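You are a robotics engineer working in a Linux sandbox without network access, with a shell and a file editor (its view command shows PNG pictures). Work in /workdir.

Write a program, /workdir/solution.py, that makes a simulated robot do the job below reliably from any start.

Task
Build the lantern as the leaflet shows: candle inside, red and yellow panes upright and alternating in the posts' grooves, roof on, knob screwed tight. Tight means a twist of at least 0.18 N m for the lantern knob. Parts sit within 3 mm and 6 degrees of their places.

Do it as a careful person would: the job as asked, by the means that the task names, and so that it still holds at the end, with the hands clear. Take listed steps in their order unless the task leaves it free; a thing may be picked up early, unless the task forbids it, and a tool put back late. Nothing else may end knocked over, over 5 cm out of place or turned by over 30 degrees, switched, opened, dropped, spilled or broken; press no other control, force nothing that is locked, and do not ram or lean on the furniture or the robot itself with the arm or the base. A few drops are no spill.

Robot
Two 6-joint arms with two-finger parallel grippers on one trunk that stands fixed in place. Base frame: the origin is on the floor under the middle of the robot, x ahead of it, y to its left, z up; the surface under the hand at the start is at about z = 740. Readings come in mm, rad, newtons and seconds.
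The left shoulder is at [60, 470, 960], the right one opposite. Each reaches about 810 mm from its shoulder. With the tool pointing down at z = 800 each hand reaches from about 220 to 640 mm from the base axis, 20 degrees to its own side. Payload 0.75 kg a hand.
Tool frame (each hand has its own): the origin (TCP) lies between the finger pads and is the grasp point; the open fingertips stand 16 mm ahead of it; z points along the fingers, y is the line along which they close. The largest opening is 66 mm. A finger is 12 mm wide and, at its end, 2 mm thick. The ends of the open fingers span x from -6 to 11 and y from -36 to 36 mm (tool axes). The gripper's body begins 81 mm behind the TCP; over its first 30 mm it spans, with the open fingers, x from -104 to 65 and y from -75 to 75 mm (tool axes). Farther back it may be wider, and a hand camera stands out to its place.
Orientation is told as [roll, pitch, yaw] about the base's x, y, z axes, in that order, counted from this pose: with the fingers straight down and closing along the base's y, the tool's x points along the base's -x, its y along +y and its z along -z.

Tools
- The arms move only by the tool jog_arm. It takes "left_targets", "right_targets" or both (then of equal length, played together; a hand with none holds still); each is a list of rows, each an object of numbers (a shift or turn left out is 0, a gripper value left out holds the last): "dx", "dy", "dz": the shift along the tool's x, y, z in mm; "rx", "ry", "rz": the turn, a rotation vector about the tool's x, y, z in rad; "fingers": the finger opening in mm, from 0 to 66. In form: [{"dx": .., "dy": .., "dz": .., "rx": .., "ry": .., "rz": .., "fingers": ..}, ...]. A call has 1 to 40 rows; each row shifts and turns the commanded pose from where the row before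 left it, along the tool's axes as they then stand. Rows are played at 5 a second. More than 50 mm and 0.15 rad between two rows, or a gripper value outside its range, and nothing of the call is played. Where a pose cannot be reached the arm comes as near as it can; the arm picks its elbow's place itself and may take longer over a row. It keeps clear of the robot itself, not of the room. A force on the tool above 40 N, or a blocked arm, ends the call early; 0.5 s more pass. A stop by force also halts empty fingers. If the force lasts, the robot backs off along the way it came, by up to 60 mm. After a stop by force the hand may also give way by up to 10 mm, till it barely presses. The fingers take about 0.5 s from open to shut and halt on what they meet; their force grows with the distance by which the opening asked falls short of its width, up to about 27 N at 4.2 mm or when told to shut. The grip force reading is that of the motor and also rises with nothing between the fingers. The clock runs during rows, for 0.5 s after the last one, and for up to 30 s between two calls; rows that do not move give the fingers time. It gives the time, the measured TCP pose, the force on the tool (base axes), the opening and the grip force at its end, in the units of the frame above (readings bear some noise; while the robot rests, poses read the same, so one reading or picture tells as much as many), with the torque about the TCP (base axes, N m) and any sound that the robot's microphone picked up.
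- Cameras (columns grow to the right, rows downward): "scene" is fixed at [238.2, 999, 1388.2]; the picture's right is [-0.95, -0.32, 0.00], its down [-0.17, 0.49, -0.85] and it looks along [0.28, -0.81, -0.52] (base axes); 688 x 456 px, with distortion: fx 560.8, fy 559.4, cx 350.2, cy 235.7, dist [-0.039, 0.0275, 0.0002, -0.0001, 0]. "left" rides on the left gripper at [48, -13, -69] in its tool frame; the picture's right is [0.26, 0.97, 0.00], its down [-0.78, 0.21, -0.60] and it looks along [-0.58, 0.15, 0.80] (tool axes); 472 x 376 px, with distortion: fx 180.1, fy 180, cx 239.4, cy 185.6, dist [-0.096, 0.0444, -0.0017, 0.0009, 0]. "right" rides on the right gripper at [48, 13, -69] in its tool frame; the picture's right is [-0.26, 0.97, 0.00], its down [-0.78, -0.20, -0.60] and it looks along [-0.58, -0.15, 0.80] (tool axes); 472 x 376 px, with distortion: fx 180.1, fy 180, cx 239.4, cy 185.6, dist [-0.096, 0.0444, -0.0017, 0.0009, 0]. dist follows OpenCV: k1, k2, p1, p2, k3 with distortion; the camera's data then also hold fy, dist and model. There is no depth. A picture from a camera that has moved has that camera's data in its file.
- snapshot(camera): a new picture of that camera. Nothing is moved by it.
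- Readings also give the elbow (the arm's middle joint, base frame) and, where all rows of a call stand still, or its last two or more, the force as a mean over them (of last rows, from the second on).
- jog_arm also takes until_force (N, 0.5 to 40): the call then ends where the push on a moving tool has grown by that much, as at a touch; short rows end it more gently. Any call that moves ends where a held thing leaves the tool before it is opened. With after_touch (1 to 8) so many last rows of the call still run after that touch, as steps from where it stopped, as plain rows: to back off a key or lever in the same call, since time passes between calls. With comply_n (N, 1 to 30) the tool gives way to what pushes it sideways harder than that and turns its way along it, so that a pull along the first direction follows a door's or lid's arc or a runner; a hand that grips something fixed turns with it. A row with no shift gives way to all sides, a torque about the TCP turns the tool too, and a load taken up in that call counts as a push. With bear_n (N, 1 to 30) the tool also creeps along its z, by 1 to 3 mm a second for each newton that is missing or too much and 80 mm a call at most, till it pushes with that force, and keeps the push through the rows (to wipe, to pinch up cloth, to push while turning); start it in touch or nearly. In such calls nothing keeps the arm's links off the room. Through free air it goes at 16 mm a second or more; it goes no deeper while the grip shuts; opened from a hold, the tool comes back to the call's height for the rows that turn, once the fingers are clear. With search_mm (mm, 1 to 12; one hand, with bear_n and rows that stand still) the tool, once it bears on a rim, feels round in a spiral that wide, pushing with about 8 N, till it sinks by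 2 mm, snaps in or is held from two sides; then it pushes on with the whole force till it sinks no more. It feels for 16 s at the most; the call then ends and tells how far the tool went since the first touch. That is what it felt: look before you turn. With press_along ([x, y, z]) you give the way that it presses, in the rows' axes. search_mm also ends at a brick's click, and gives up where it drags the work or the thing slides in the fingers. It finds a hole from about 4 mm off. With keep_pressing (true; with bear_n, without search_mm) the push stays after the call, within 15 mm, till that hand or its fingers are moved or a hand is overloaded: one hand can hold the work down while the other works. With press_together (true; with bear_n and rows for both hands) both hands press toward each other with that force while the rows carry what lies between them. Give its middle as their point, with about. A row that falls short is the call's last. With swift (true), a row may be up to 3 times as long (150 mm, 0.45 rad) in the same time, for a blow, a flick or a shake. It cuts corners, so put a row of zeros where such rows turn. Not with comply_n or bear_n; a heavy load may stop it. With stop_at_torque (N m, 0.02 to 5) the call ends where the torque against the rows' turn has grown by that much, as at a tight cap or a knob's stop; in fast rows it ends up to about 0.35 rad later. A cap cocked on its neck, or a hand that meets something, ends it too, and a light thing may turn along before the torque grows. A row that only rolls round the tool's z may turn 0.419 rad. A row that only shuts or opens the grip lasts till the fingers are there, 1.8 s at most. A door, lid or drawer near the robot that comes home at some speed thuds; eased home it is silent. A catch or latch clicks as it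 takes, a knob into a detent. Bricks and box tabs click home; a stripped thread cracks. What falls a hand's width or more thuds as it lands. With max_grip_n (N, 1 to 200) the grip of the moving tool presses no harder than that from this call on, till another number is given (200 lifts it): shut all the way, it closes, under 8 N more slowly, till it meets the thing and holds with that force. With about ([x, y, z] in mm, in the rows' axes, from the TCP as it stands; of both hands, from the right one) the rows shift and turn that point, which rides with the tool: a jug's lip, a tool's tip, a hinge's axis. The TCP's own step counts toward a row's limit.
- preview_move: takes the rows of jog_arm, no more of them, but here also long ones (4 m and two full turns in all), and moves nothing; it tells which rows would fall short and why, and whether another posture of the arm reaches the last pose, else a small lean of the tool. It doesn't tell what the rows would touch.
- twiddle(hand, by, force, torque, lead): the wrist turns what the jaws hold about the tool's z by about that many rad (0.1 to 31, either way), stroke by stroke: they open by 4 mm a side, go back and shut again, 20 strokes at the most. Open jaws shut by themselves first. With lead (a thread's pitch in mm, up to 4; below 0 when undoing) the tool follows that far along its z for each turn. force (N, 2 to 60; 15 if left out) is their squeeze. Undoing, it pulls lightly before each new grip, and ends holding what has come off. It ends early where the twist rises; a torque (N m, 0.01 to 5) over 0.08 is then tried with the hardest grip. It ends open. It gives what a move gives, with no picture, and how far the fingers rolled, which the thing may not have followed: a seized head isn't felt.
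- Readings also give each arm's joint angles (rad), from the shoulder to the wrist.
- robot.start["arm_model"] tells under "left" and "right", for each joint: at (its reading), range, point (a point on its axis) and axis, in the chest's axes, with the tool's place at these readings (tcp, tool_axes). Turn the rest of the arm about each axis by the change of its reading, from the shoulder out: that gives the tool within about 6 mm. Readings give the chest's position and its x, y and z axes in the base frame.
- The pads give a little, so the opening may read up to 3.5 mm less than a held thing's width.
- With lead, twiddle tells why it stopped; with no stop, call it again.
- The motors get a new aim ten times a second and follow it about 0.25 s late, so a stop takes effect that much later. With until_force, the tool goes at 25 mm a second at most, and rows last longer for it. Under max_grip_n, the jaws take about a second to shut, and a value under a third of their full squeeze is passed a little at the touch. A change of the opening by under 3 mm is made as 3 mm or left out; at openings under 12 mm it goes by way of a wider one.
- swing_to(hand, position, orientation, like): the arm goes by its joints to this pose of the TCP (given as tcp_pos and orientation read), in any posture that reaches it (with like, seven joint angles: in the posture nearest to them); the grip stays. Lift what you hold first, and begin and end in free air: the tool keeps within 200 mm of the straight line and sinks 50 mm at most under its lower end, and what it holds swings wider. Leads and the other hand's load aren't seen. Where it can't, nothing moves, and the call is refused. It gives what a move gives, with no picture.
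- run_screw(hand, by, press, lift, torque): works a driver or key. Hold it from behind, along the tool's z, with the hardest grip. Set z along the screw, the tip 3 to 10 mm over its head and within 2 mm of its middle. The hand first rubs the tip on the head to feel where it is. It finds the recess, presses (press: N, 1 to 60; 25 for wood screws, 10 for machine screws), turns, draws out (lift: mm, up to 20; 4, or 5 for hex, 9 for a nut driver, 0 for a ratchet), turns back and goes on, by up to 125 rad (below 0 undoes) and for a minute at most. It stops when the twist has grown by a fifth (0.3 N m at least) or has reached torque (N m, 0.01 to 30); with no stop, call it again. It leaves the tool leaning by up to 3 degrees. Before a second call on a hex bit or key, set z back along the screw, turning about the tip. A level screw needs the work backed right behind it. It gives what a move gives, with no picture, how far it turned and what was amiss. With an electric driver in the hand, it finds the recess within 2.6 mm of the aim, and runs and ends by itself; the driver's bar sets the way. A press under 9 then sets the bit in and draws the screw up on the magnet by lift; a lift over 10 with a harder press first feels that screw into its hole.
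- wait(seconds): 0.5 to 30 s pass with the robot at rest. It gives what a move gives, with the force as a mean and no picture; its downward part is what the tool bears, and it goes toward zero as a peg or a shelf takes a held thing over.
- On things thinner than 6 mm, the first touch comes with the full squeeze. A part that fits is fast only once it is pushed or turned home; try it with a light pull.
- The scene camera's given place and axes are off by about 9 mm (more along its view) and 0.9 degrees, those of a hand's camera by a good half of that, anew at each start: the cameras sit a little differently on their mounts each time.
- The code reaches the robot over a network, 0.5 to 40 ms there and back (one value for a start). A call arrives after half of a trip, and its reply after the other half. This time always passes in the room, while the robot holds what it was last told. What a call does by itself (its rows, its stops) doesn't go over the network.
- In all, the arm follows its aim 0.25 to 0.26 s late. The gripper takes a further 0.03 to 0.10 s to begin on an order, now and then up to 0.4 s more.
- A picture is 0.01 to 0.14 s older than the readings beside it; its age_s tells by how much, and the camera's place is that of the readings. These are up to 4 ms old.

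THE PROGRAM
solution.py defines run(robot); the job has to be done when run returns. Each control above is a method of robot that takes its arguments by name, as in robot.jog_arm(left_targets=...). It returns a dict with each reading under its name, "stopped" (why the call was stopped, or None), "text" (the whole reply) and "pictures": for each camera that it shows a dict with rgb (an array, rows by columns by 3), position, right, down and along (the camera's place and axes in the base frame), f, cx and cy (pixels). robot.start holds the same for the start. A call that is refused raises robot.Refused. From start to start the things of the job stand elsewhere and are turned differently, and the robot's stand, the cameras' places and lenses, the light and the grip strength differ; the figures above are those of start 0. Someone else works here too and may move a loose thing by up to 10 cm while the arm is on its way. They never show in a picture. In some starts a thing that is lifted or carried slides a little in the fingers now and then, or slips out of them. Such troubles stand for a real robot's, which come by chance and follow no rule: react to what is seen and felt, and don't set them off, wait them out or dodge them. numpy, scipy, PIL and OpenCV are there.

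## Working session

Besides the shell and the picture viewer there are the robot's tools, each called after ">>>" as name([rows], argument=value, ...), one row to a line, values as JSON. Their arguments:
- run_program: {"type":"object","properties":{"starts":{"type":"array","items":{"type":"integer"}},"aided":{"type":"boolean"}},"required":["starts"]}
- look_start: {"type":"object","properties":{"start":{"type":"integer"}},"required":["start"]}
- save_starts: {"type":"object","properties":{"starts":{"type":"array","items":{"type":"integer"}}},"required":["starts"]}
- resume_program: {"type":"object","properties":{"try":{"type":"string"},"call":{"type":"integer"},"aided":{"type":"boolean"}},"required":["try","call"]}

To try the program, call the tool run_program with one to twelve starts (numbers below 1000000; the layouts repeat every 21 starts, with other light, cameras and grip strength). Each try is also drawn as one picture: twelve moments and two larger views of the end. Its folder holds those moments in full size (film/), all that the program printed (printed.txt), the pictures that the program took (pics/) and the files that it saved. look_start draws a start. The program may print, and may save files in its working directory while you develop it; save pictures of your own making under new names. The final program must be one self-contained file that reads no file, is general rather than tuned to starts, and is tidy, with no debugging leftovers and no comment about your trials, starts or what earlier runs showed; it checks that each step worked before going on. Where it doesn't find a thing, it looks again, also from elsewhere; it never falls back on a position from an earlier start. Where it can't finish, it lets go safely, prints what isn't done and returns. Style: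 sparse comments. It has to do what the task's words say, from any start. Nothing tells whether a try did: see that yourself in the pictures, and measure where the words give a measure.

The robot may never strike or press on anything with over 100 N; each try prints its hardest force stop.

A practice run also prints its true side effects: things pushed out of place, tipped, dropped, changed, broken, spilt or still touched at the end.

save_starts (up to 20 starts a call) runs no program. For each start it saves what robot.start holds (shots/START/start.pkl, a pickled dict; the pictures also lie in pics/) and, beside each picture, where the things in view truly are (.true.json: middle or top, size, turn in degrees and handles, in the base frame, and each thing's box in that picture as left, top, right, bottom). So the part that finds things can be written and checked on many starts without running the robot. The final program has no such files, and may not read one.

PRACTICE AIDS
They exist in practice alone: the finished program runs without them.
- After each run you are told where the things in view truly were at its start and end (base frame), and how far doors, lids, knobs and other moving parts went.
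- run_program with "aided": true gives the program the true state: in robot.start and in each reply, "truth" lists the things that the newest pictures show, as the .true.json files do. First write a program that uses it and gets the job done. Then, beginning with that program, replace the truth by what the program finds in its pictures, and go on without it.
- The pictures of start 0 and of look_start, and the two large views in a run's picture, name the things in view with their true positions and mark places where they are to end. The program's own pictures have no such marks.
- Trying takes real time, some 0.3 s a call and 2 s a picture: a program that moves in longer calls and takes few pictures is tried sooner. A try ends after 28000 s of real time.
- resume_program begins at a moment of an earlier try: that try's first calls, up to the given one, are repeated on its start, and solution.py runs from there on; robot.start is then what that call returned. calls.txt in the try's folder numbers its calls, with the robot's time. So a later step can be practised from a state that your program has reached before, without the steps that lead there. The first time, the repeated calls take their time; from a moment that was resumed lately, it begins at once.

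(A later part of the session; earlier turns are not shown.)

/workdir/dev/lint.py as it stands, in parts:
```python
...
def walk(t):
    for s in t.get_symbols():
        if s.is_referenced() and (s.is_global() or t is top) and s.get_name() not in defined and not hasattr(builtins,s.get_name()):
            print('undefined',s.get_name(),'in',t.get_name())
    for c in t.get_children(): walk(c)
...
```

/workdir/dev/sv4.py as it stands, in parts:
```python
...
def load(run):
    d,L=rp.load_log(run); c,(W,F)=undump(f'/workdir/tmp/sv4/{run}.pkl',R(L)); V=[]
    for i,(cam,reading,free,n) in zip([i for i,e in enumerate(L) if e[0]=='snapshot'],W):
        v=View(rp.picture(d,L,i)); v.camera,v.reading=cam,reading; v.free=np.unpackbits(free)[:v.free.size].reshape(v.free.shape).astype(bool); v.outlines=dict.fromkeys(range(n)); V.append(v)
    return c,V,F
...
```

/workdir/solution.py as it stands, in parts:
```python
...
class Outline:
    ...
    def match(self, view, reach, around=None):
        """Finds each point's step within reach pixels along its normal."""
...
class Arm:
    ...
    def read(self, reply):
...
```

View /tmp/s238.png

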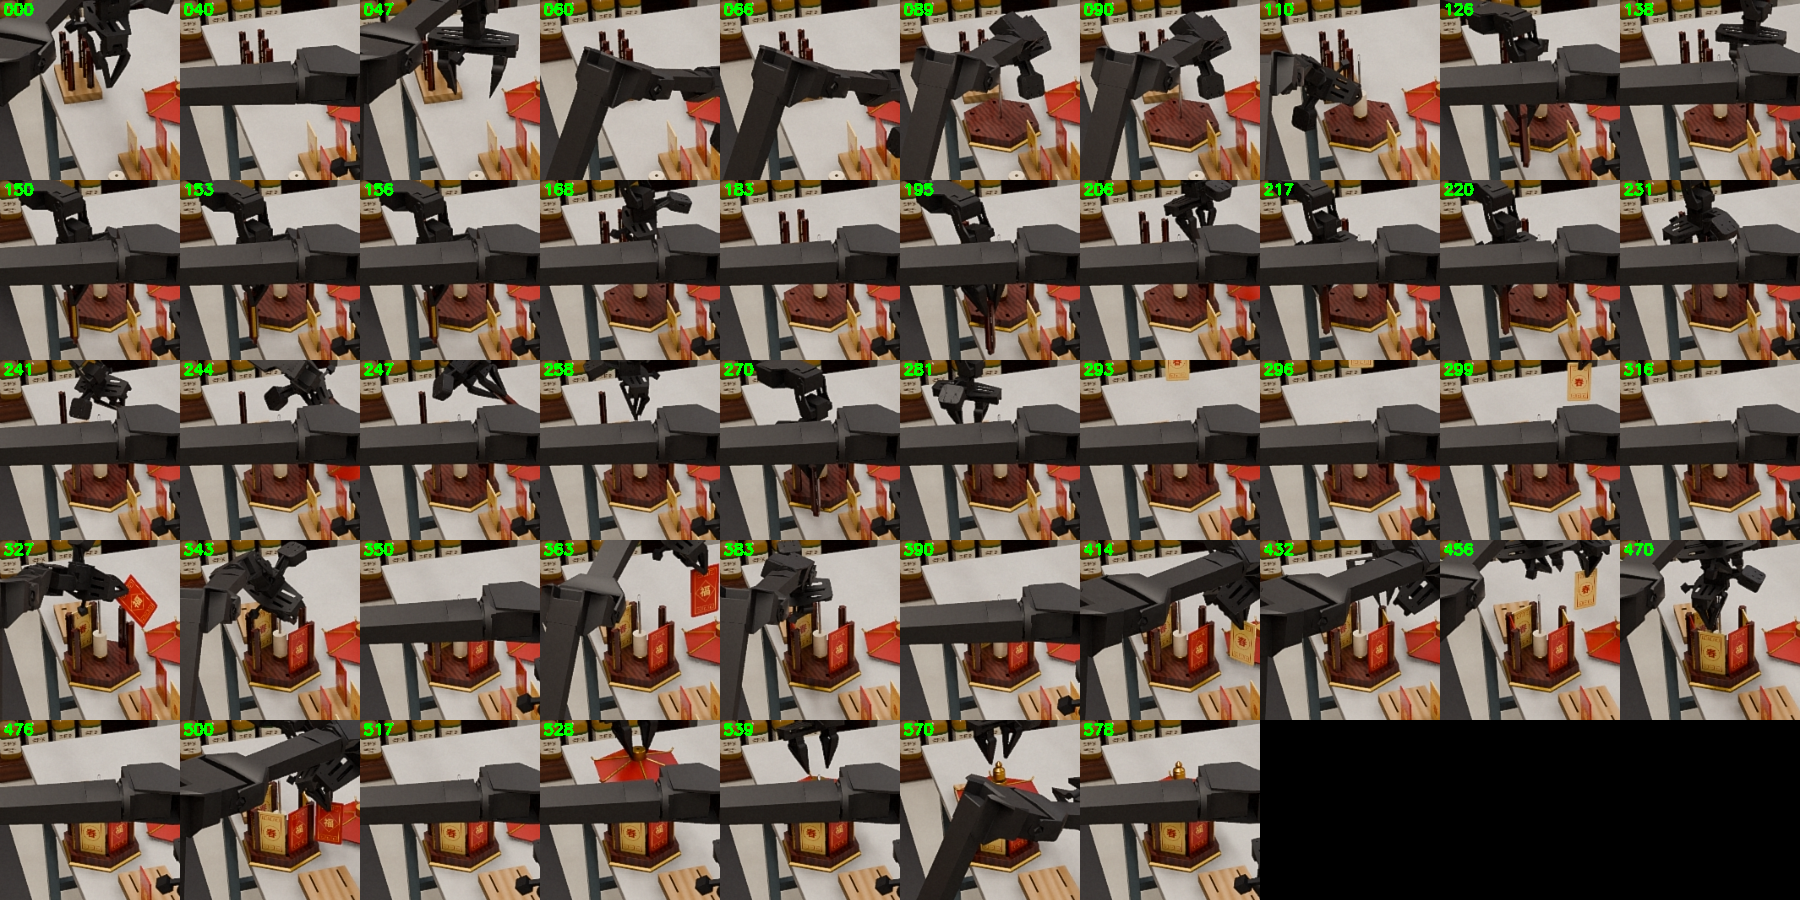

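```bash
cd /workdir; python3 - <<'E'
import glob,numpy as np,cv2
F=sorted(glob.glob('runs/076_start238/pics/*.png'),key=lambda f:int(f.split('/')[-1].split('_')[0]))
F=[f for f in F if 150<=int(f.split('/')[-1][:3])<=186]
T=[]
for f in F:
    im=cv2.resize(cv2.imread(f),(472,376)); cv2.putText(im,f.split('/')[-1][:-4],(3,14),0,.5,(0,255,0),2); T.append(im)
while len(T)%4: T.append(T[0]*0)
cv2.imwrite('/tmp/h238.png',np.vstack([np.hstack(T[i:i+4]) for i in range(0,len(T),4)]))
E
sed -n 128,160p runs/076_start238/calls.txt | tr '\n' ';'; echo; for f in confirm in_seat seen bears_out wedged watch try_seats find_fallen; do python3 - $f <<'E'
import ast,sys
s=open('/workdir/solution.py').read()
for n in ast.walk(ast.parse(s)):
    if isinstance(n,ast.FunctionDef) and n.name==sys.argv[1]: print(n.lineno); print('\n'.join(s.split('\n')[n.lineno-1:n.end_lineno]))
E
done
```

```text
128 304.4 s jog_arm;129 304.4 s snapshot;130 304.4 s snapshot;131 308.1 s jog_arm;132 308.2 s snapshot;133 310.1 s jog_arm;134 312.0 s jog_arm;135 313.5 s jog_arm;136 314.7 s jog_arm;137 316.0 s jog_arm;138 318.2 s jog_arm;139 319.7 s jog_arm;140 319.8 s snapshot;141 320.1 s snapshot;142 328.8 s jog_arm;143 328.8 s snapshot;144 330.8 s jog_arm;145 330.8 s snapshot;146 333.0 s jog_arm;147 334.3 s jog_arm;148 336.0 s jog_arm;149 338.1 s jog_arm;150 339.6 s wait;151 340.4 s swing_to;152 342.6 s jog_arm;153 342.6 s snapshot;154 346.3 s jog_arm;155 346.4 s snapshot;156 351.6 s jog_arm;157 351.6 s snapshot;158 353.2 s jog_arm;159 353.2 s snapshot;160 355.0 s jog_arm;
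1507
    def confirm(self, body):
        """Looks for a part at its seat from other places. If it is there but askew, it counts as loose again."""
        holder, seat, askew, self.tried = body.holder, body.seat, [], body.seen_from
        for _ in range(5):
            view = self.glance(apply(body.pose(), body.shape.middle * 1.6), body, points=self.foresight(body))
            wedged = body in self.panes and holder is self.base and self.wedged(body, [view])
            body.put(holder, seat, SEATED * 6 + [0, 1, 3, 0, 0, 0])
            self.doubt(body)
            self.take_in(view)
            if body.seen(.55, 20) and self.in_seat(body, seat) and not wedged:
                body.put(holder, seat, SEATED * (1 if holder is self.base else 2))
                body.missing, body.seen_from = False, []
                return True
            askew += [body.pose()] if body.seen(.75, 30) or wedged else []
            if len(askew) > 1:
                body.put(None, askew[-1], SEATED * 5)
                body.missing = False
                return True
        return False
1249
    def in_seat(self, body, seat):
        *aside, height = (body.local() - seat)[:3, 3]
        height *= .2 if height < 0 else .4 if body is self.knob else 1
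        return norm([*aside, height]) < (2.6 if body is self.roof else 4)
510
    def seen(self, fit=.6, points=12):
        return self.fit >= fit and self.points >= points
1184
    def bears_out(self, view, body, least):
        view.T = view.camera.pose()
        outline = Outline(view, body.shape, body.pose(), self.scene_without(body))
        if len(outline) < 15:
            return False
        outline.match(view, 1.5)
        return outline.fit(view, body.pose()) > least
1236
    def wedged(self, pane, views):
        """Whether, by all looks so far, a pane pushes one of its posts aside, as it does when it has missed the groove."""
        x, P = self.belief.x.copy(), self.belief.P.copy()
        posts = sorted(self.posts, key=lambda post: norm(post.middle() - pane.middle()))[:2]
        for post in posts:
            post.loosen([0, 0, 0, .035, .035, .05], post.pose())
        for view in views:
            self.take_in(view, [b for b in self.placed() if b not in self.panes])
        leans = [POST_TOP * post.pose()[:2, 2] @ unit((post.middle() - pane.middle())[:2]) for post in posts if post.seen()]
        self.belief.x, self.belief.P = x, P
        pane.leans += sorted(leans)[-1:]
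        return np.median(pane.leans or [0]) > 4.2
1220
    def watch(self, latest):
        """Checks in the scene camera that nothing has been moved, and that the latest pane has not spread the posts."""
        x, P = self.belief.x.copy(), self.belief.P.copy()
        things = [b for b in self.bodies if b.holder is None]
        for body in things:
            self.doubt(body, 2)
        self.look_around([b for b in self.placed() if b not in self.panes])
        self.belief.x, self.belief.P = x, P
        for body in things:
            fit, points = self.showing(body)
            if fit < .55 and points >= 25 and all(norm(body.middle() - place) > 12 for place in self.alarms):
                self.alarms.append(body.middle())
                raise Lost(body)
        if latest in self.panes and latest.holder is self.base and any(p.fit < .35 and p.points >= 20 for p in self.posts):
            raise Lost(latest)
1713
    def try_seats(self, views, body, holder, seats, sigma):
        """Fits a part's edges from each seat that it may have, and keeps the best; returns how well that fits."""
        belief, x, P, tries = self.belief, self.belief.x, self.belief.P, []
        for seat in seats:
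            belief.x, belief.P, fits = x.copy(), P.copy(), []
            body.put(holder, seat)
            body.loosen(sigma, body.pose() @ tf(body.shape.middle))
            for view in views:
                self.take_in(view, [body])
                fits.append((body.fit, body.points + 1e-6))
            tries.append((np.average(np.array(fits)[:, 0], weights=np.array(fits)[:, 1]), belief.x, belief.P, seat))
        fit, belief.x, belief.P, body.seat = max(tries, key=first)
        return fit
1732
    def find_fallen(self, body):
        """Looks for a post or a pane below where it slipped, then farther and farther around."""
        drop, shunned, self.tried = np.r_[body.middle()[:2], TABLE_Z], [(0, 0, 0)], []
        self.stand_back()
        views = [self.look_around([])]
        ways = np.vstack([turns(12)[:6], end_over_end(POST) @ turns(12)[:6]]) if body in self.posts else turns(1)

        def allowed(X):
            return self.within_bounds(X) & (cdist(X, shunned).min(1) > 30)

        def shows(centre, size):
            score, T = carve(views, body.shape, self.scene_without(body), centre, size, allowed)
            if score > .15:
                body.put(None, T)
            return score > .15

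        for shift, size in [((0, 0), 120), ((0, 0), 180), ((0, 0), 240), *product(ring(190, 6), [160])]:
            place = drop + [*shift, 0]
            views += [self.glance(place, body) for _ in range(2 if len(views) > 1 else 3)]
            if shows(place, size):
                close = [self.glance(body.middle(), body, close=True) for _ in range(3)]
                views += close
                if shows(body.middle(), 110) and self.pin_fallen(close, body, body.pose() @ ways):
                    if body in self.panes and uprightness(close, body) < 0:
                        body.put(None, body.pose() @ end_over_end(body.shape), SEATED * 3)
                    body.missing = False
                    return
                shunned.append(body.middle())
        body.put(None, tf(drop))
        raise Trouble(f'the {body.name} cannot be found')
```

View /tmp/h238.png

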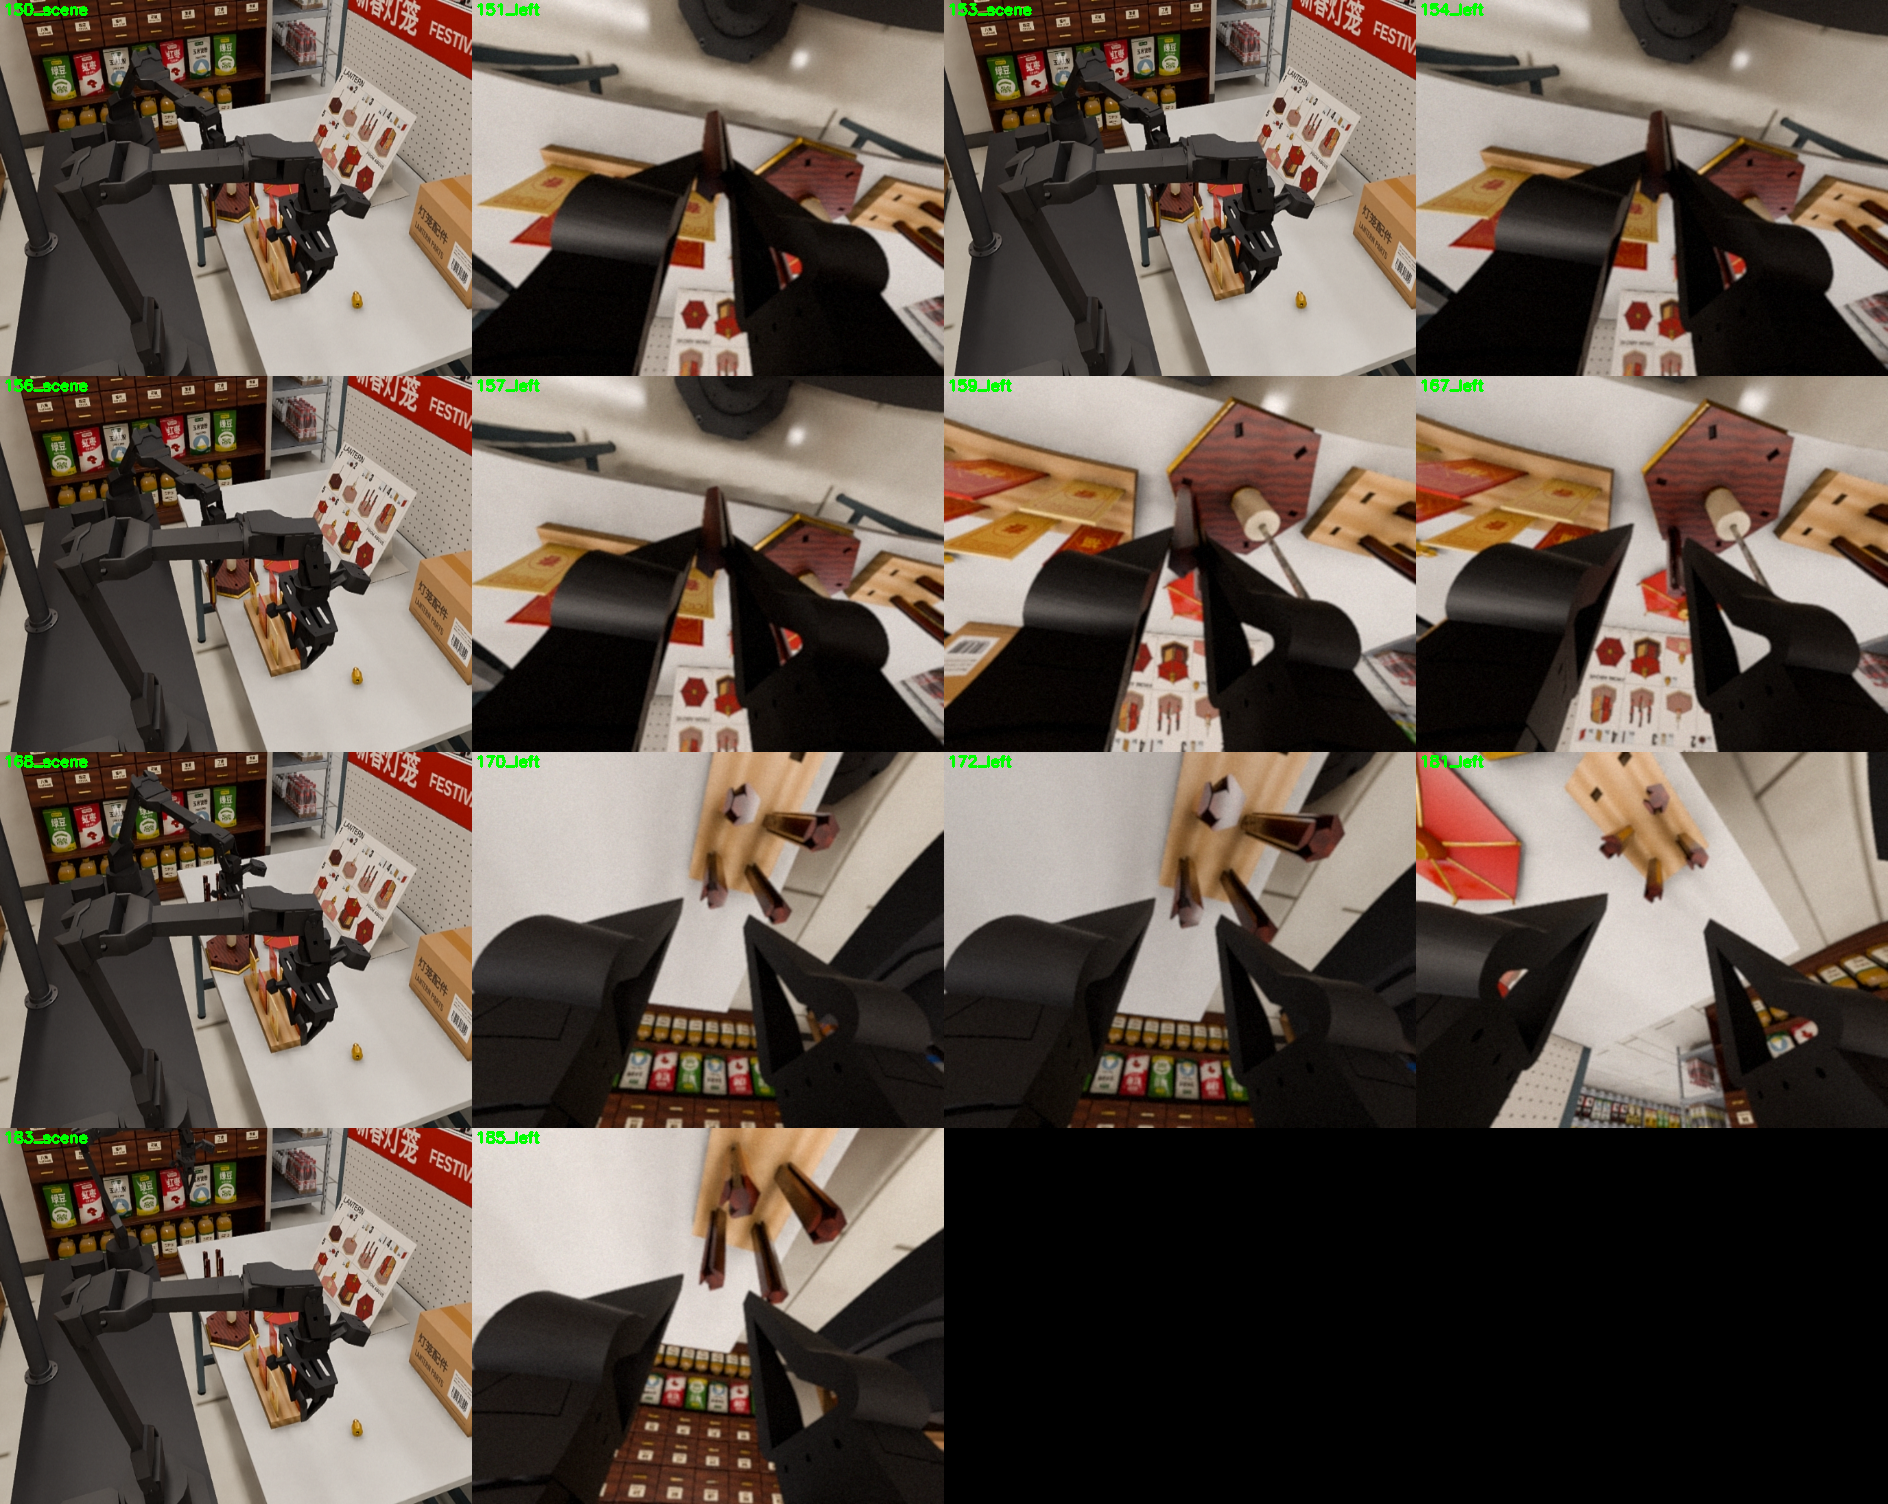

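```bash
cd /workdir; grep -n "seated" src/*.py | cut -c1-220; grep -h "seated post" runs/0[67]*/out.txt | head -5; grep -h "seated post" runs/0[5-7]*/out.txt | wc -l; grep -n "def confirm" -A 22 src/f_find.py | grep dev; grep -h "confirm" runs/0[3-7]*/out.txt | grep post | head -50; grep -n "def sight" -A 28 solution.py; grep -n "def take_in" -A 22 solution.py;  grep -n "def withdraw" -A 22 solution.py
```

```text
src/h_skills.py:295:        print('   seated', body.name, self.offset(body, seat).round(1), f'{body.fit:.2f}/{body.points}')  #dev
   seated post 2 [ 0.8  0.  -0.6] 0.96/21
   seated post 0 [ 0.6  0.4 -1.8] 0.84/37
   seated post 1 [ 1.6 -0.1 -0.9] 0.90/39
   seated post 3 [ 0.5  0.3 -2. ] 0.80/38
   seated post 5 [ 1.5 -0.  -0.9] 0.91/36
368
228-            print('    confirm', body.name, f'{body.fit:.2f}/{body.points}', self.belief[body.name][:3].round(1))  #dev
    confirm post 5 0.80/35 [ -0.2   0.1 -11.7]
    confirm post 5 1.00/96 [ 0.8 -0.4 -8. ]
1192:    def sight(self, arm, *bodies, scale=1.0, without=None, aside=False):
1193-        """Measures things in a new picture, and aside in one of the scene camera too.
1194-
1195-        It allows for a small shift or, if that fits clearly better, for a larger one."""
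1196-        views = [self.look_around([]), self.look(arm, [])] if aside else [self.look(arm, [])]
1197-        belief, x, P, tries = self.belief, self.belief.x, self.belief.P, []
1198-        for wider in (scale, 5):
1199-            belief.x, belief.P, fits = x.copy(), P.copy(), []
1200-            for body in bodies:
1201-                self.doubt(body, wider)
1202-            for view in views:
1203-                self.take_in(view, [b for b in self.placed() if b is not without])
1204-                fits += [(fit, min(points, 40)) for fit, points in (self.showing(b.root()) for b in bodies) if points >= 10]
1205-            fits, weights = zip(*fits or [(1, 1)])
1206-            worth = np.average(fits, weights=weights) - .12 * len(tries)
1207-            tries.append((worth, belief.x, belief.P, {b: (b.fit, b.points) for b in self.bodies}))
1208-            if worth > .75:
1209-                break
1210-        _, belief.x, belief.P, fits = max(tries, key=first)
1211-        for body in self.bodies:
1212-            body.fit, body.points = fits[body]
1213-        for body in [*(b.root() for b in bodies), *bodies]:
1214-            fit, points = self.showing(body)
1215-            least = .55 if body.holder is None and body in (self.candle, self.knob) and body.middle()[2] < TABLE_Z + 50 else .3
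1216-            if fit < least and points >= 25 and body.root().holder is None:
1217-                raise Lost(body)
1218-        return views
1219-
1220-    def watch(self, latest):
1140:    def take_in(self, view, bodies=None, **options):
1141-        """Learns from a picture, which may be an earlier one."""
1142-        arm = view.camera.arm
1143-        now = arm and arm.reply
1144-        for body in self.bodies:
1145-            body.fit, body.points = 0.0, 0
1146-        if view.reading is not now:
1147-            arm.read(view.reading)
1148-        absorb(self.belief, view, view.camera, self.placed() if bodies is None else bodies, self.placed(), **options)
1149-        if view.reading is not now:
1150-            arm.read(now)
1151-        return view
1152-
1153-    def look(self, arm, bodies=None, fingers=False):
1154-        view = self.picture(arm.camera)
1155-        if fingers:
1156-            self.find_fingers(arm, view)
1157-        self.mask_hands(view)
1158-        self.belief.loosen(arm.name + ' zeros', [3e-4] * 6)
1159-        return self.take_in(view, bodies)
1160-
1161-    def look_around(self, bodies=None):
1162-        view = self.picture(self.scene)
2073:    def withdraw(self, arm, distance=35):
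2074-        arm.grip(min(arm.opening + 14, 66))
2075-        for T in (arm.pose() @ lift(-distance), lift(distance) @ arm.pose(), arm.pose() @ lift(-20)):
2076-            with suppress(Trouble):
2077-                return self.move(arm, T, step=12)
2078-
2079-    def set_down(self, arm, T, level=False):
2080-        body = self.held(arm)
2081-        self.go(arm, lift(30) @ T @ inv(body.local()), level=level)
2082-        self.sight(arm, body)
2083-        self.move(arm, lift(-9 if arm.laden else -1) @ T @ inv(body.local()), step=5, learn=0)
2084-        body.put(None, T)
2085-        self.doubt(body, 2)
2086-        self.withdraw(arm)
2087-        self.sight(arm, body)
2088-
2089-    def drag(self, body):
2090-        """Presses the fingertips on a fallen part and slides it toward a place where a hand can take it."""
2091-        X, middle, options, ways, costs = apply(body.pose(), body.shape.points), body.middle(), [], [], []
2092-        top = middle + UP * (200 - cast([(body.shape, body.pose())], middle + 200 * UP, -UP[None])[0][0])
2093-        touches = [[leaning(top + 2.5 * UP, heading, tilt * share) @ tf(-TIP) for share in (1, ease)]
2094-                   for heading, tilt, ease in grid(circle(24), np.radians([0, -20, 20, -35, 40, -48, 48, 55]), (1, .7))]
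2095-        for way, length in product(ring(1, 12), (50, 100, 150)):
```

```bash
cd /workdir; python3 - <<'E'
import glob,json,numpy as np,cv2
B={239:(418,488),240:(541,434),241:(483,281),242:(438,129),243:(460,191)}
R=[]
for s,b in B.items():
    d=f'runs/076_start{s}'
    F=sorted([f for f in glob.glob(d+'/pics/*.json') if 'scene' not in f],key=lambda f:int(f.split('/')[-1].split('_')[0]))
    P=np.array([json.load(open(f))['position'] for f in F]); D=np.hypot(*(P[:,:2]-b).T)
    k=[i for i in range(len(F)-2) if D[i]<140 and 925<P[i,2]<1000 and D[i+1]>150 and i>.4*len(F)]
    print(s,[F[i].split('/')[-1][:5] for i in k])
    k=(k[:6])[-4:]; k=k[:3]+[k[3]-1,k[3]]
    T=[]
    for i in k:
        im=cv2.resize(cv2.imread(F[i][:-4]+'png'),(380,290)); cv2.putText(im,f'{s} {F[i].split("/")[-1][:-5]}',(5,18),0,.6,(0,255,0),2); T.append(im)
    R.append(np.hstack(T))
cv2.imwrite('/tmp/inside.png',np.vstack(R))
E
```

```text
239 ['278_l', '299_l', '338_l', '376_l', '417_l', '453_l', '496_l', '534_l']
240 ['264_l', '280_l', '302_l', '333_l', '374_l', '415_l', '455_l', '497_l', '536_l', '570_l', '592_l']
241 ['272_l', '295_l', '330_l', '363_l', '396_l', '434_l', '471_l', '514_l']
242 ['246_l', '283_l', '347_r', '383_l', '418_l', '451_l', '487_l']
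243 ['245_l', '268_l', '296_l', '333_l', '370_l', '404_l', '438_l', '476_l']
```

View /tmp/inside.png

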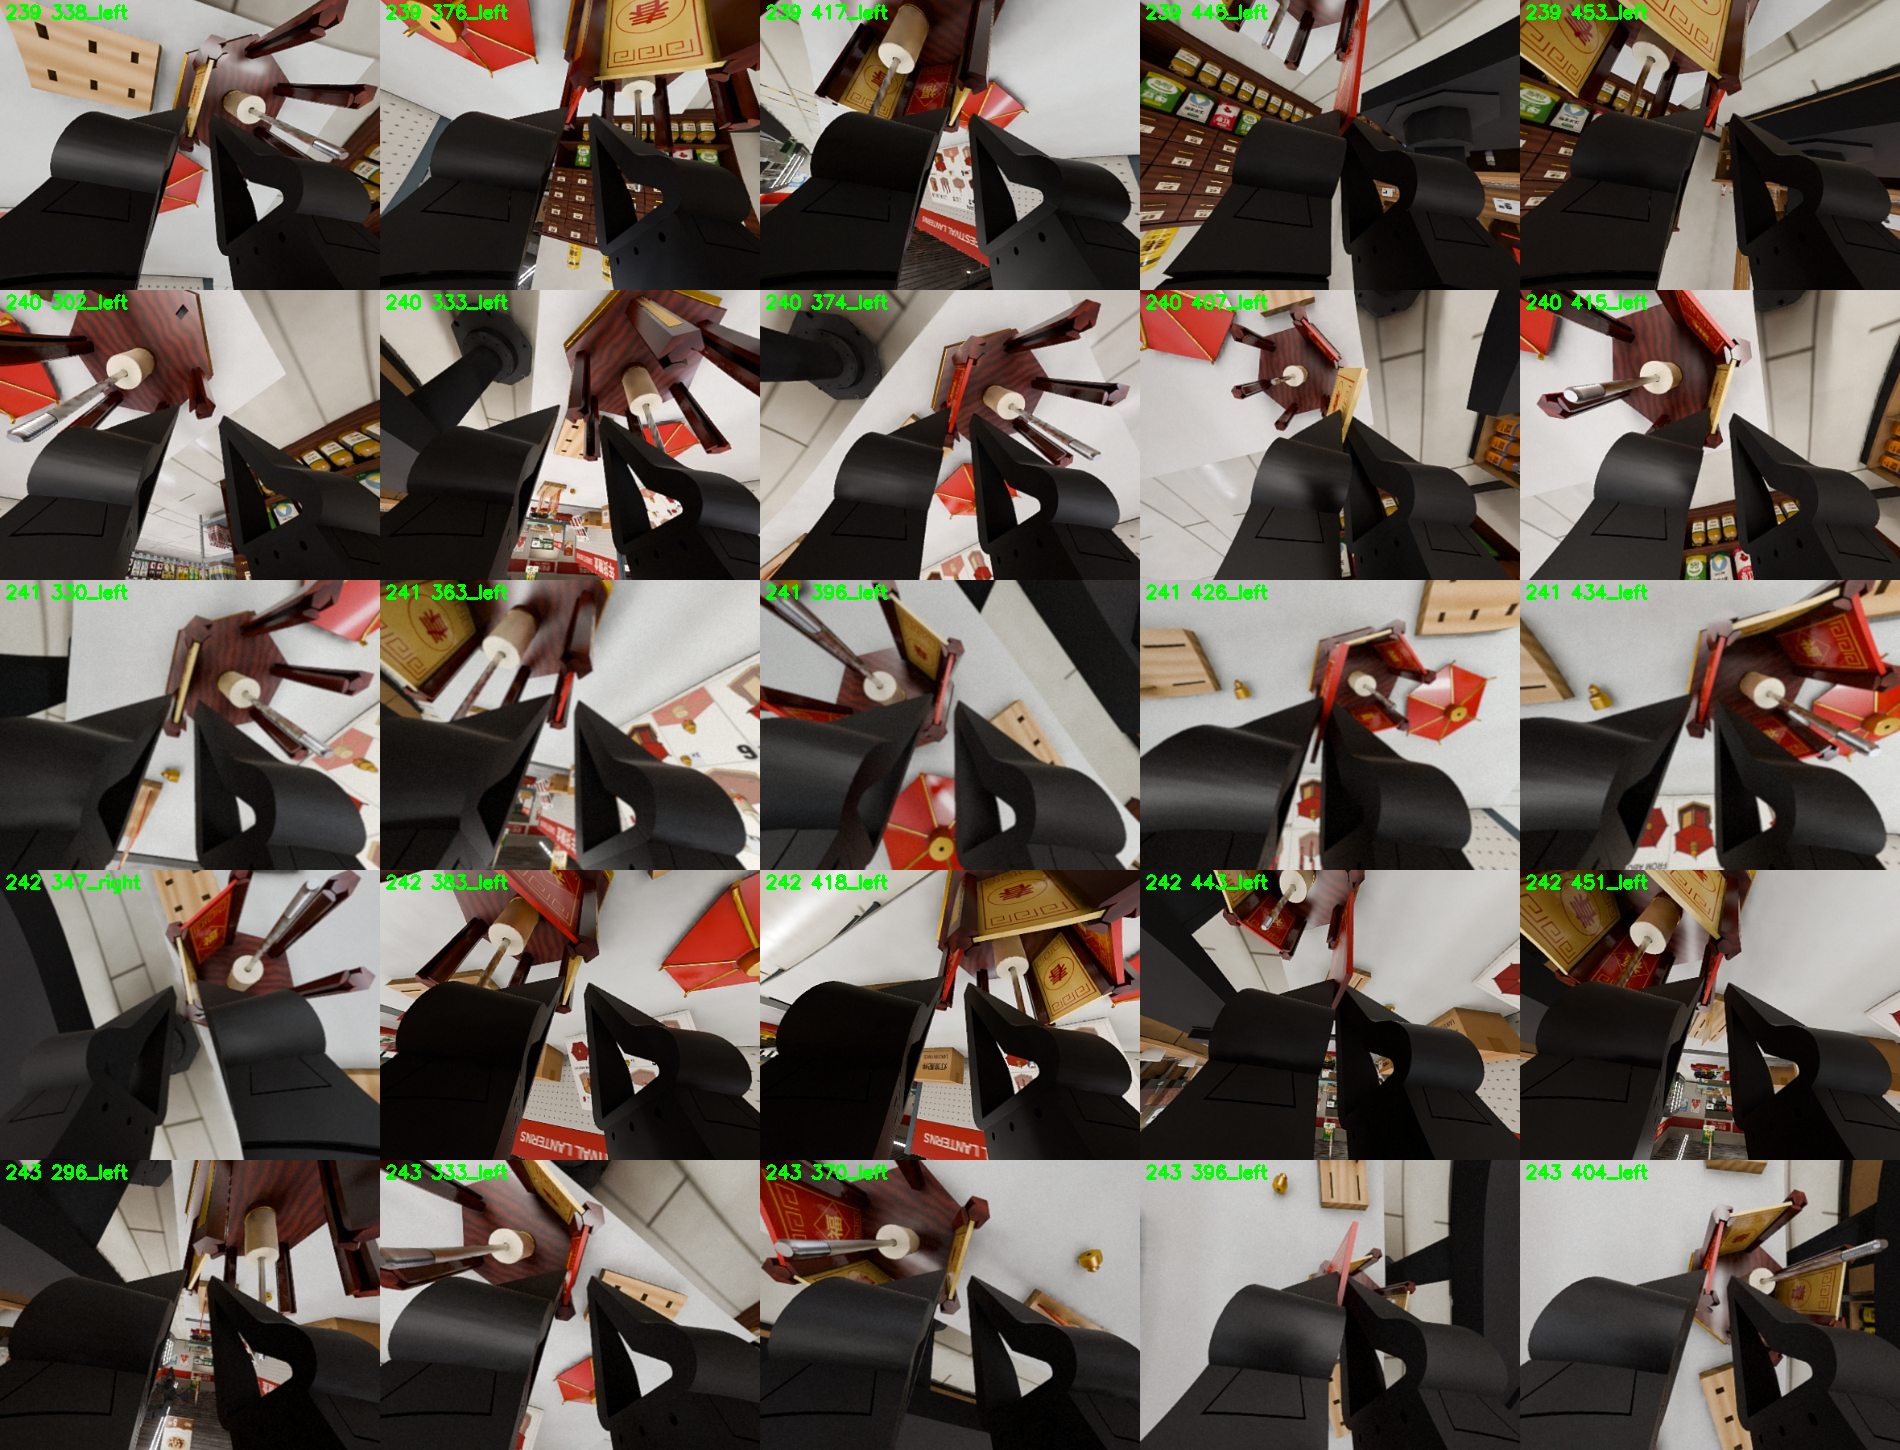

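```bash
cd /workdir; python3 - <<'E'
import glob,re,numpy as np,cv2
for name in ('post','candle','roof'):
    V=[]
    for f in sorted(glob.glob('runs/0[4-7]*/out.txt')):
        for l in open(f):
            m=re.match(r'\s+seated '+name+r'.*\] (\S+)/(\d+)',l)
            if m: V.append((float(m[1]),int(m[2]),f.split('/')[1]))
    print(name,len(V),'unseen',[v for v in V if v[0]<.6 or v[1]<12],np.percentile([v[0] for v in V],[1,5,10,25,50]))
N={239:'488 496 526 534',240:'497 536 562 570',241:'463 471 506 514',242:'246 283 479 487',243:'268 438 468 476'}
R=[]
for s,ns in N.items():
    T=[]
    for n in ns.split():
        g=glob.glob(f'runs/076_start{s}/pics/{n}_*.png')
        im=cv2.resize(cv2.imread(g[0]),(380,290)) if g else np.zeros((290,380,3),np.uint8); cv2.putText(im,f'{s} {n}',(5,18),0,.6,(0,255,0),2); T.append(im)
    R.append(np.vstack(T))
cv2.imwrite('/tmp/inside.png',np.hstack(R))
E
sed -n 276,300p src/h_skills.py; grep -n "def glance" -A 40 solution.py; grep -n "def foresight" -A 12 solution.py; cat dev/probe.py | head -80; cat dev/scen.py
```

```text
post 440 unseen [(0.0, 0, '043_start46'), (0.55, 25, '043_start70'), (0.0, 0, '043_start76'), (0.0, 0, '048_start97'), (0.53, 22, '048_start97'), (0.0, 0, '051_start62'), (1.0, 10, '053_start34'), (0.0, 0, '053_start41'), (0.0, 0, '053_start83'), (0.52, 24, '055_start112'), (0.52, 20, '056_start74'), (0.67, 8, '058_start113'), (0.86, 8, '058_start113'), (0.0, 0, '058_start113'), (0.0, 0, '058_start113'), (0.0, 0, '058_start92'), (0.44, 19, '062_start107'), (0.21, 24, '072_start217'), (0.39, 30, '072_start221')] [0.   0.67 0.76 0.87 0.91]
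candle 72 unseen [(0.55, 150, '043_start63'), (0.55, 125, '055_start73'), (0.54, 144, '058_start101'), (0.57, 135, '061_start105'), (0.57, 135, '061_start115'), (0.42, 155, '064_start201'), (0.42, 146, '072_start222'), (0.58, 137, '073_start222')] [0.42   0.55   0.582  0.7175 0.78  ]
roof 70 unseen [] [0.9338 0.9445 0.95   0.9725 0.99  ]

    def insert(self, arm, seat, entry):
        body = self.held(arm)
        try:
            self.push_home(arm, seat, entry)
        except Trouble:
            *aside, height = self.offset(body, seat)
            if body.missing and norm([*aside, height]) < NEAR_HOME:
                body.home = self.base, seat
            if norm(aside) > 8 or height > entry + 5:
                raise
            if not body.missing:
                self.move(arm, lift(entry + 15 - height) @ arm.pose(), step=6, learn=0)
                raise
            # It has slipped from the fingers over its seat, and may well have slid home.
        body.put(self.base, seat, SEATED * 8)
        doubtful, body.missing, body.leans = body.missing or body in self.panes, False, []
        self.withdraw(arm)
        views = self.sight(arm, body)
        print('   seated', body.name, self.offset(body, seat).round(1), f'{body.fit:.2f}/{body.points}')  #dev
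        askew = body.seen() and not self.in_seat(body, seat) and body is not self.knob
        if askew or doubtful and not body.seen() or body in self.panes and self.wedged(body, views):
            raise Lost(body)
        body.put(self.base, seat, SEATED)
1472:    def glance(self, point, body=None, close=False, points=None):
1473-        """Looks at a point from a place where nothing is in the way; each call for it takes another one."""
1474-        options = []
1475-        for arm in self.arms:
1476-            poses = tf(point) @ GLANCES
1477-            postures = arm.solve(poses)
1478-            costs = (strain(postures) + norm(GLANCES[:, :3, 3]) / (25 if close else 100) + np.abs(postures - arm.q).max(1) / 3
1479-                     + 3 * (self.held(arm) is not None) + np.where(poses[:, 2, 3] > TABLE_Z + (50 if close else 220), 0, np.inf))
1480-            for place in self.tried:
1481-                costs += 3 * (norm((poses @ arm.camera.mount)[:, :3, 3] - place) < 90)
1482-            options += [(costs[k], arm, poses[k], postures[k]) for k in np.flatnonzero(costs < np.inf)]
1483-        spaces, best = {arm: Space(self, arm, alone=True) for arm in self.arms}, (np.inf,)
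1484-        targets = point + grid(*[(-15, 15)] * 2, (0,))
1485-        for cost, arm, T, q in sorted(options, key=first):
1486-            if cost >= best[0]:
1487-                break
1488-            held, move = self.held(arm), T @ inv(arm.pose())
1489-            if spaces[arm].gaps(arm.balls(q, T, arm.opening if held else 60, self.bulk(held, arm.pose()))).min() > 16:
1490-                scene = [(b.shape, move @ b.pose() if b.root() is held else b.pose())
1491-                         for b in self.placed() if body not in (b, b.root())]
1492-                eye = apply(move, arm.camera.pose()[:3, 3])
1493-                cost += 6 * (cast(scene, eye, targets - eye)[0] < .97).mean()
1494-                if points and cost < best[0]:
1495-                    cost += max(60 - points(arm, T), 0) / 7
1496-                best = min(best, (cost, arm, T), key=first)
1497-        if best[0] == np.inf:
1498-            return self.look_around()
1499-        _, arm, T = best
1500-        self.tried.append((T @ arm.camera.mount)[:3, 3])
1501-        if self.held(self.other(arm)) is None:
1502-            with suppress(Trouble):
1503-                self.park(self.other(arm))
1504-        self.go(arm, T, None if self.held(arm) else 60, level=self.held(arm) in (self.base, self.roof))
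1505-        return self.look(arm, [b for b in self.placed() if body not in (b, b.root())])
1506-
1507-    def confirm(self, body):
1508-        """Looks for a part at its seat from other places. If it is there but askew, it counts as loose again."""
1509-        holder, seat, askew, self.tried = body.holder, body.seat, [], body.seen_from
1510-        for _ in range(5):
1511-            view = self.glance(apply(body.pose(), body.shape.middle * 1.6), body, points=self.foresight(body))
1512-            wedged = body in self.panes and holder is self.base and self.wedged(body, [view])
1456:    def foresight(self, body):
1457-        """A function that tells how many edge points of a part an open hand would see from a pose, against known colours."""
1458-        (x0, y0), (x1, y1) = self.span + [[-25, -150], [90, 200]]
1459-        table = Solid(rect(x1 - x0, y1 - y0, (x0 + x1) / 2, (y0 + y1) / 2), TABLE_Z - 2, TABLE_Z - 1, (1, 1, 1))
1460-        scene = self.scene_without(body) + [(Shape(table, Solid(rect(1e5, 1e5), 0, 1, ANY)), np.eye(4))]
1461-        views = {arm: View(self.robot.start['pictures'][arm.name]) for arm in self.arms}
1462-        for arm, view in views.items():
1463-            view.T = arm.camera.mount
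1464-            view.hide([(FINGERS[side], tf((0, side * 30, 0))) for side in (1, -1)])
1465-
1466-        def points(arm, T):
1467-            views[arm].T = T @ arm.camera.mount
1468-            return len(Outline(views[arm], body.shape, body.pose(), scene))
import os; os.environ['OMP_NUM_THREADS']=os.environ['OPENBLAS_NUM_THREADS']='1'
import sys,shutil; sys.path.insert(0,'/workdir/dev')
from dbg import *
def run(robot):
    shutil.copy('/workdir/dev/lantern.py','lantern.py')
    rec=Rec(robot); hook(rec,True); dumps(rec); out=sys.stdout; sys.stdout=open('out.txt','w',buffering=1); t0=time.process_time()
    from scen import SCEN; from sab import sabotage; S=SCEN.get(int(os.getcwd().split('start')[-1]))
    class Enough(Exception): pass
    def enough(c): raise Enough
    if S=='short': Job.mount_candle=enough
    elif S=='knoboff':
        ph=Job.push_home; once=[]
        def push_home(c,arm,seat,entry):
            ph(c,arm,seat,entry)
            if c.held(arm) is c.knob and not once:
                once.append(1); arm.grip(48); arm.move([arm.pose()@tf((22,0,0))],6); arm.grip(0); c.moved(arm,'test')
        Job.push_home=push_home
    elif isinstance(S,tuple):
        ph=Job.push_home; once=[]
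        def push_home(c,arm,seat,entry):
            if c.held(arm) is c.knob and not once:
                once.append(1); tool=lambda h,x=0,y=0: tf((x,y,0))@c.base.pose()@seat@lift(h)@inv(c.knob.local())
                c.go(arm,tool(entry+20)); c.sight(arm,c.base,c.knob); c.move(arm,tool(entry+20,*S)); c.move(arm,tool(entry-5,*S))
                print('  SABOTAGE knob',rec.n); arm.grip(45); arm.move([tool(entry+30,*S),tool(entry+30),tool(entry+3)],9); arm.grip(18); c.moved(arm,'test')
            ph(c,arm,seat,entry)
        Job.push_home=push_home
    elif S: sabotage(rec,**S)
    try: LN.run(rec)
    except Enough: pass
    finally:
        rec.save(); print(f'END n={rec.n} t={rec.log[-1][2].get("time")} cpu={time.process_time()-t0:.0f}'); sys.stdout=out
        print(''.join(l[:110].rstrip()+'\n' for l in [l for l in open('out.txt') if l.startswith(('  TROUBLE','Not done','END'))][-4:]))
SCEN={}
```

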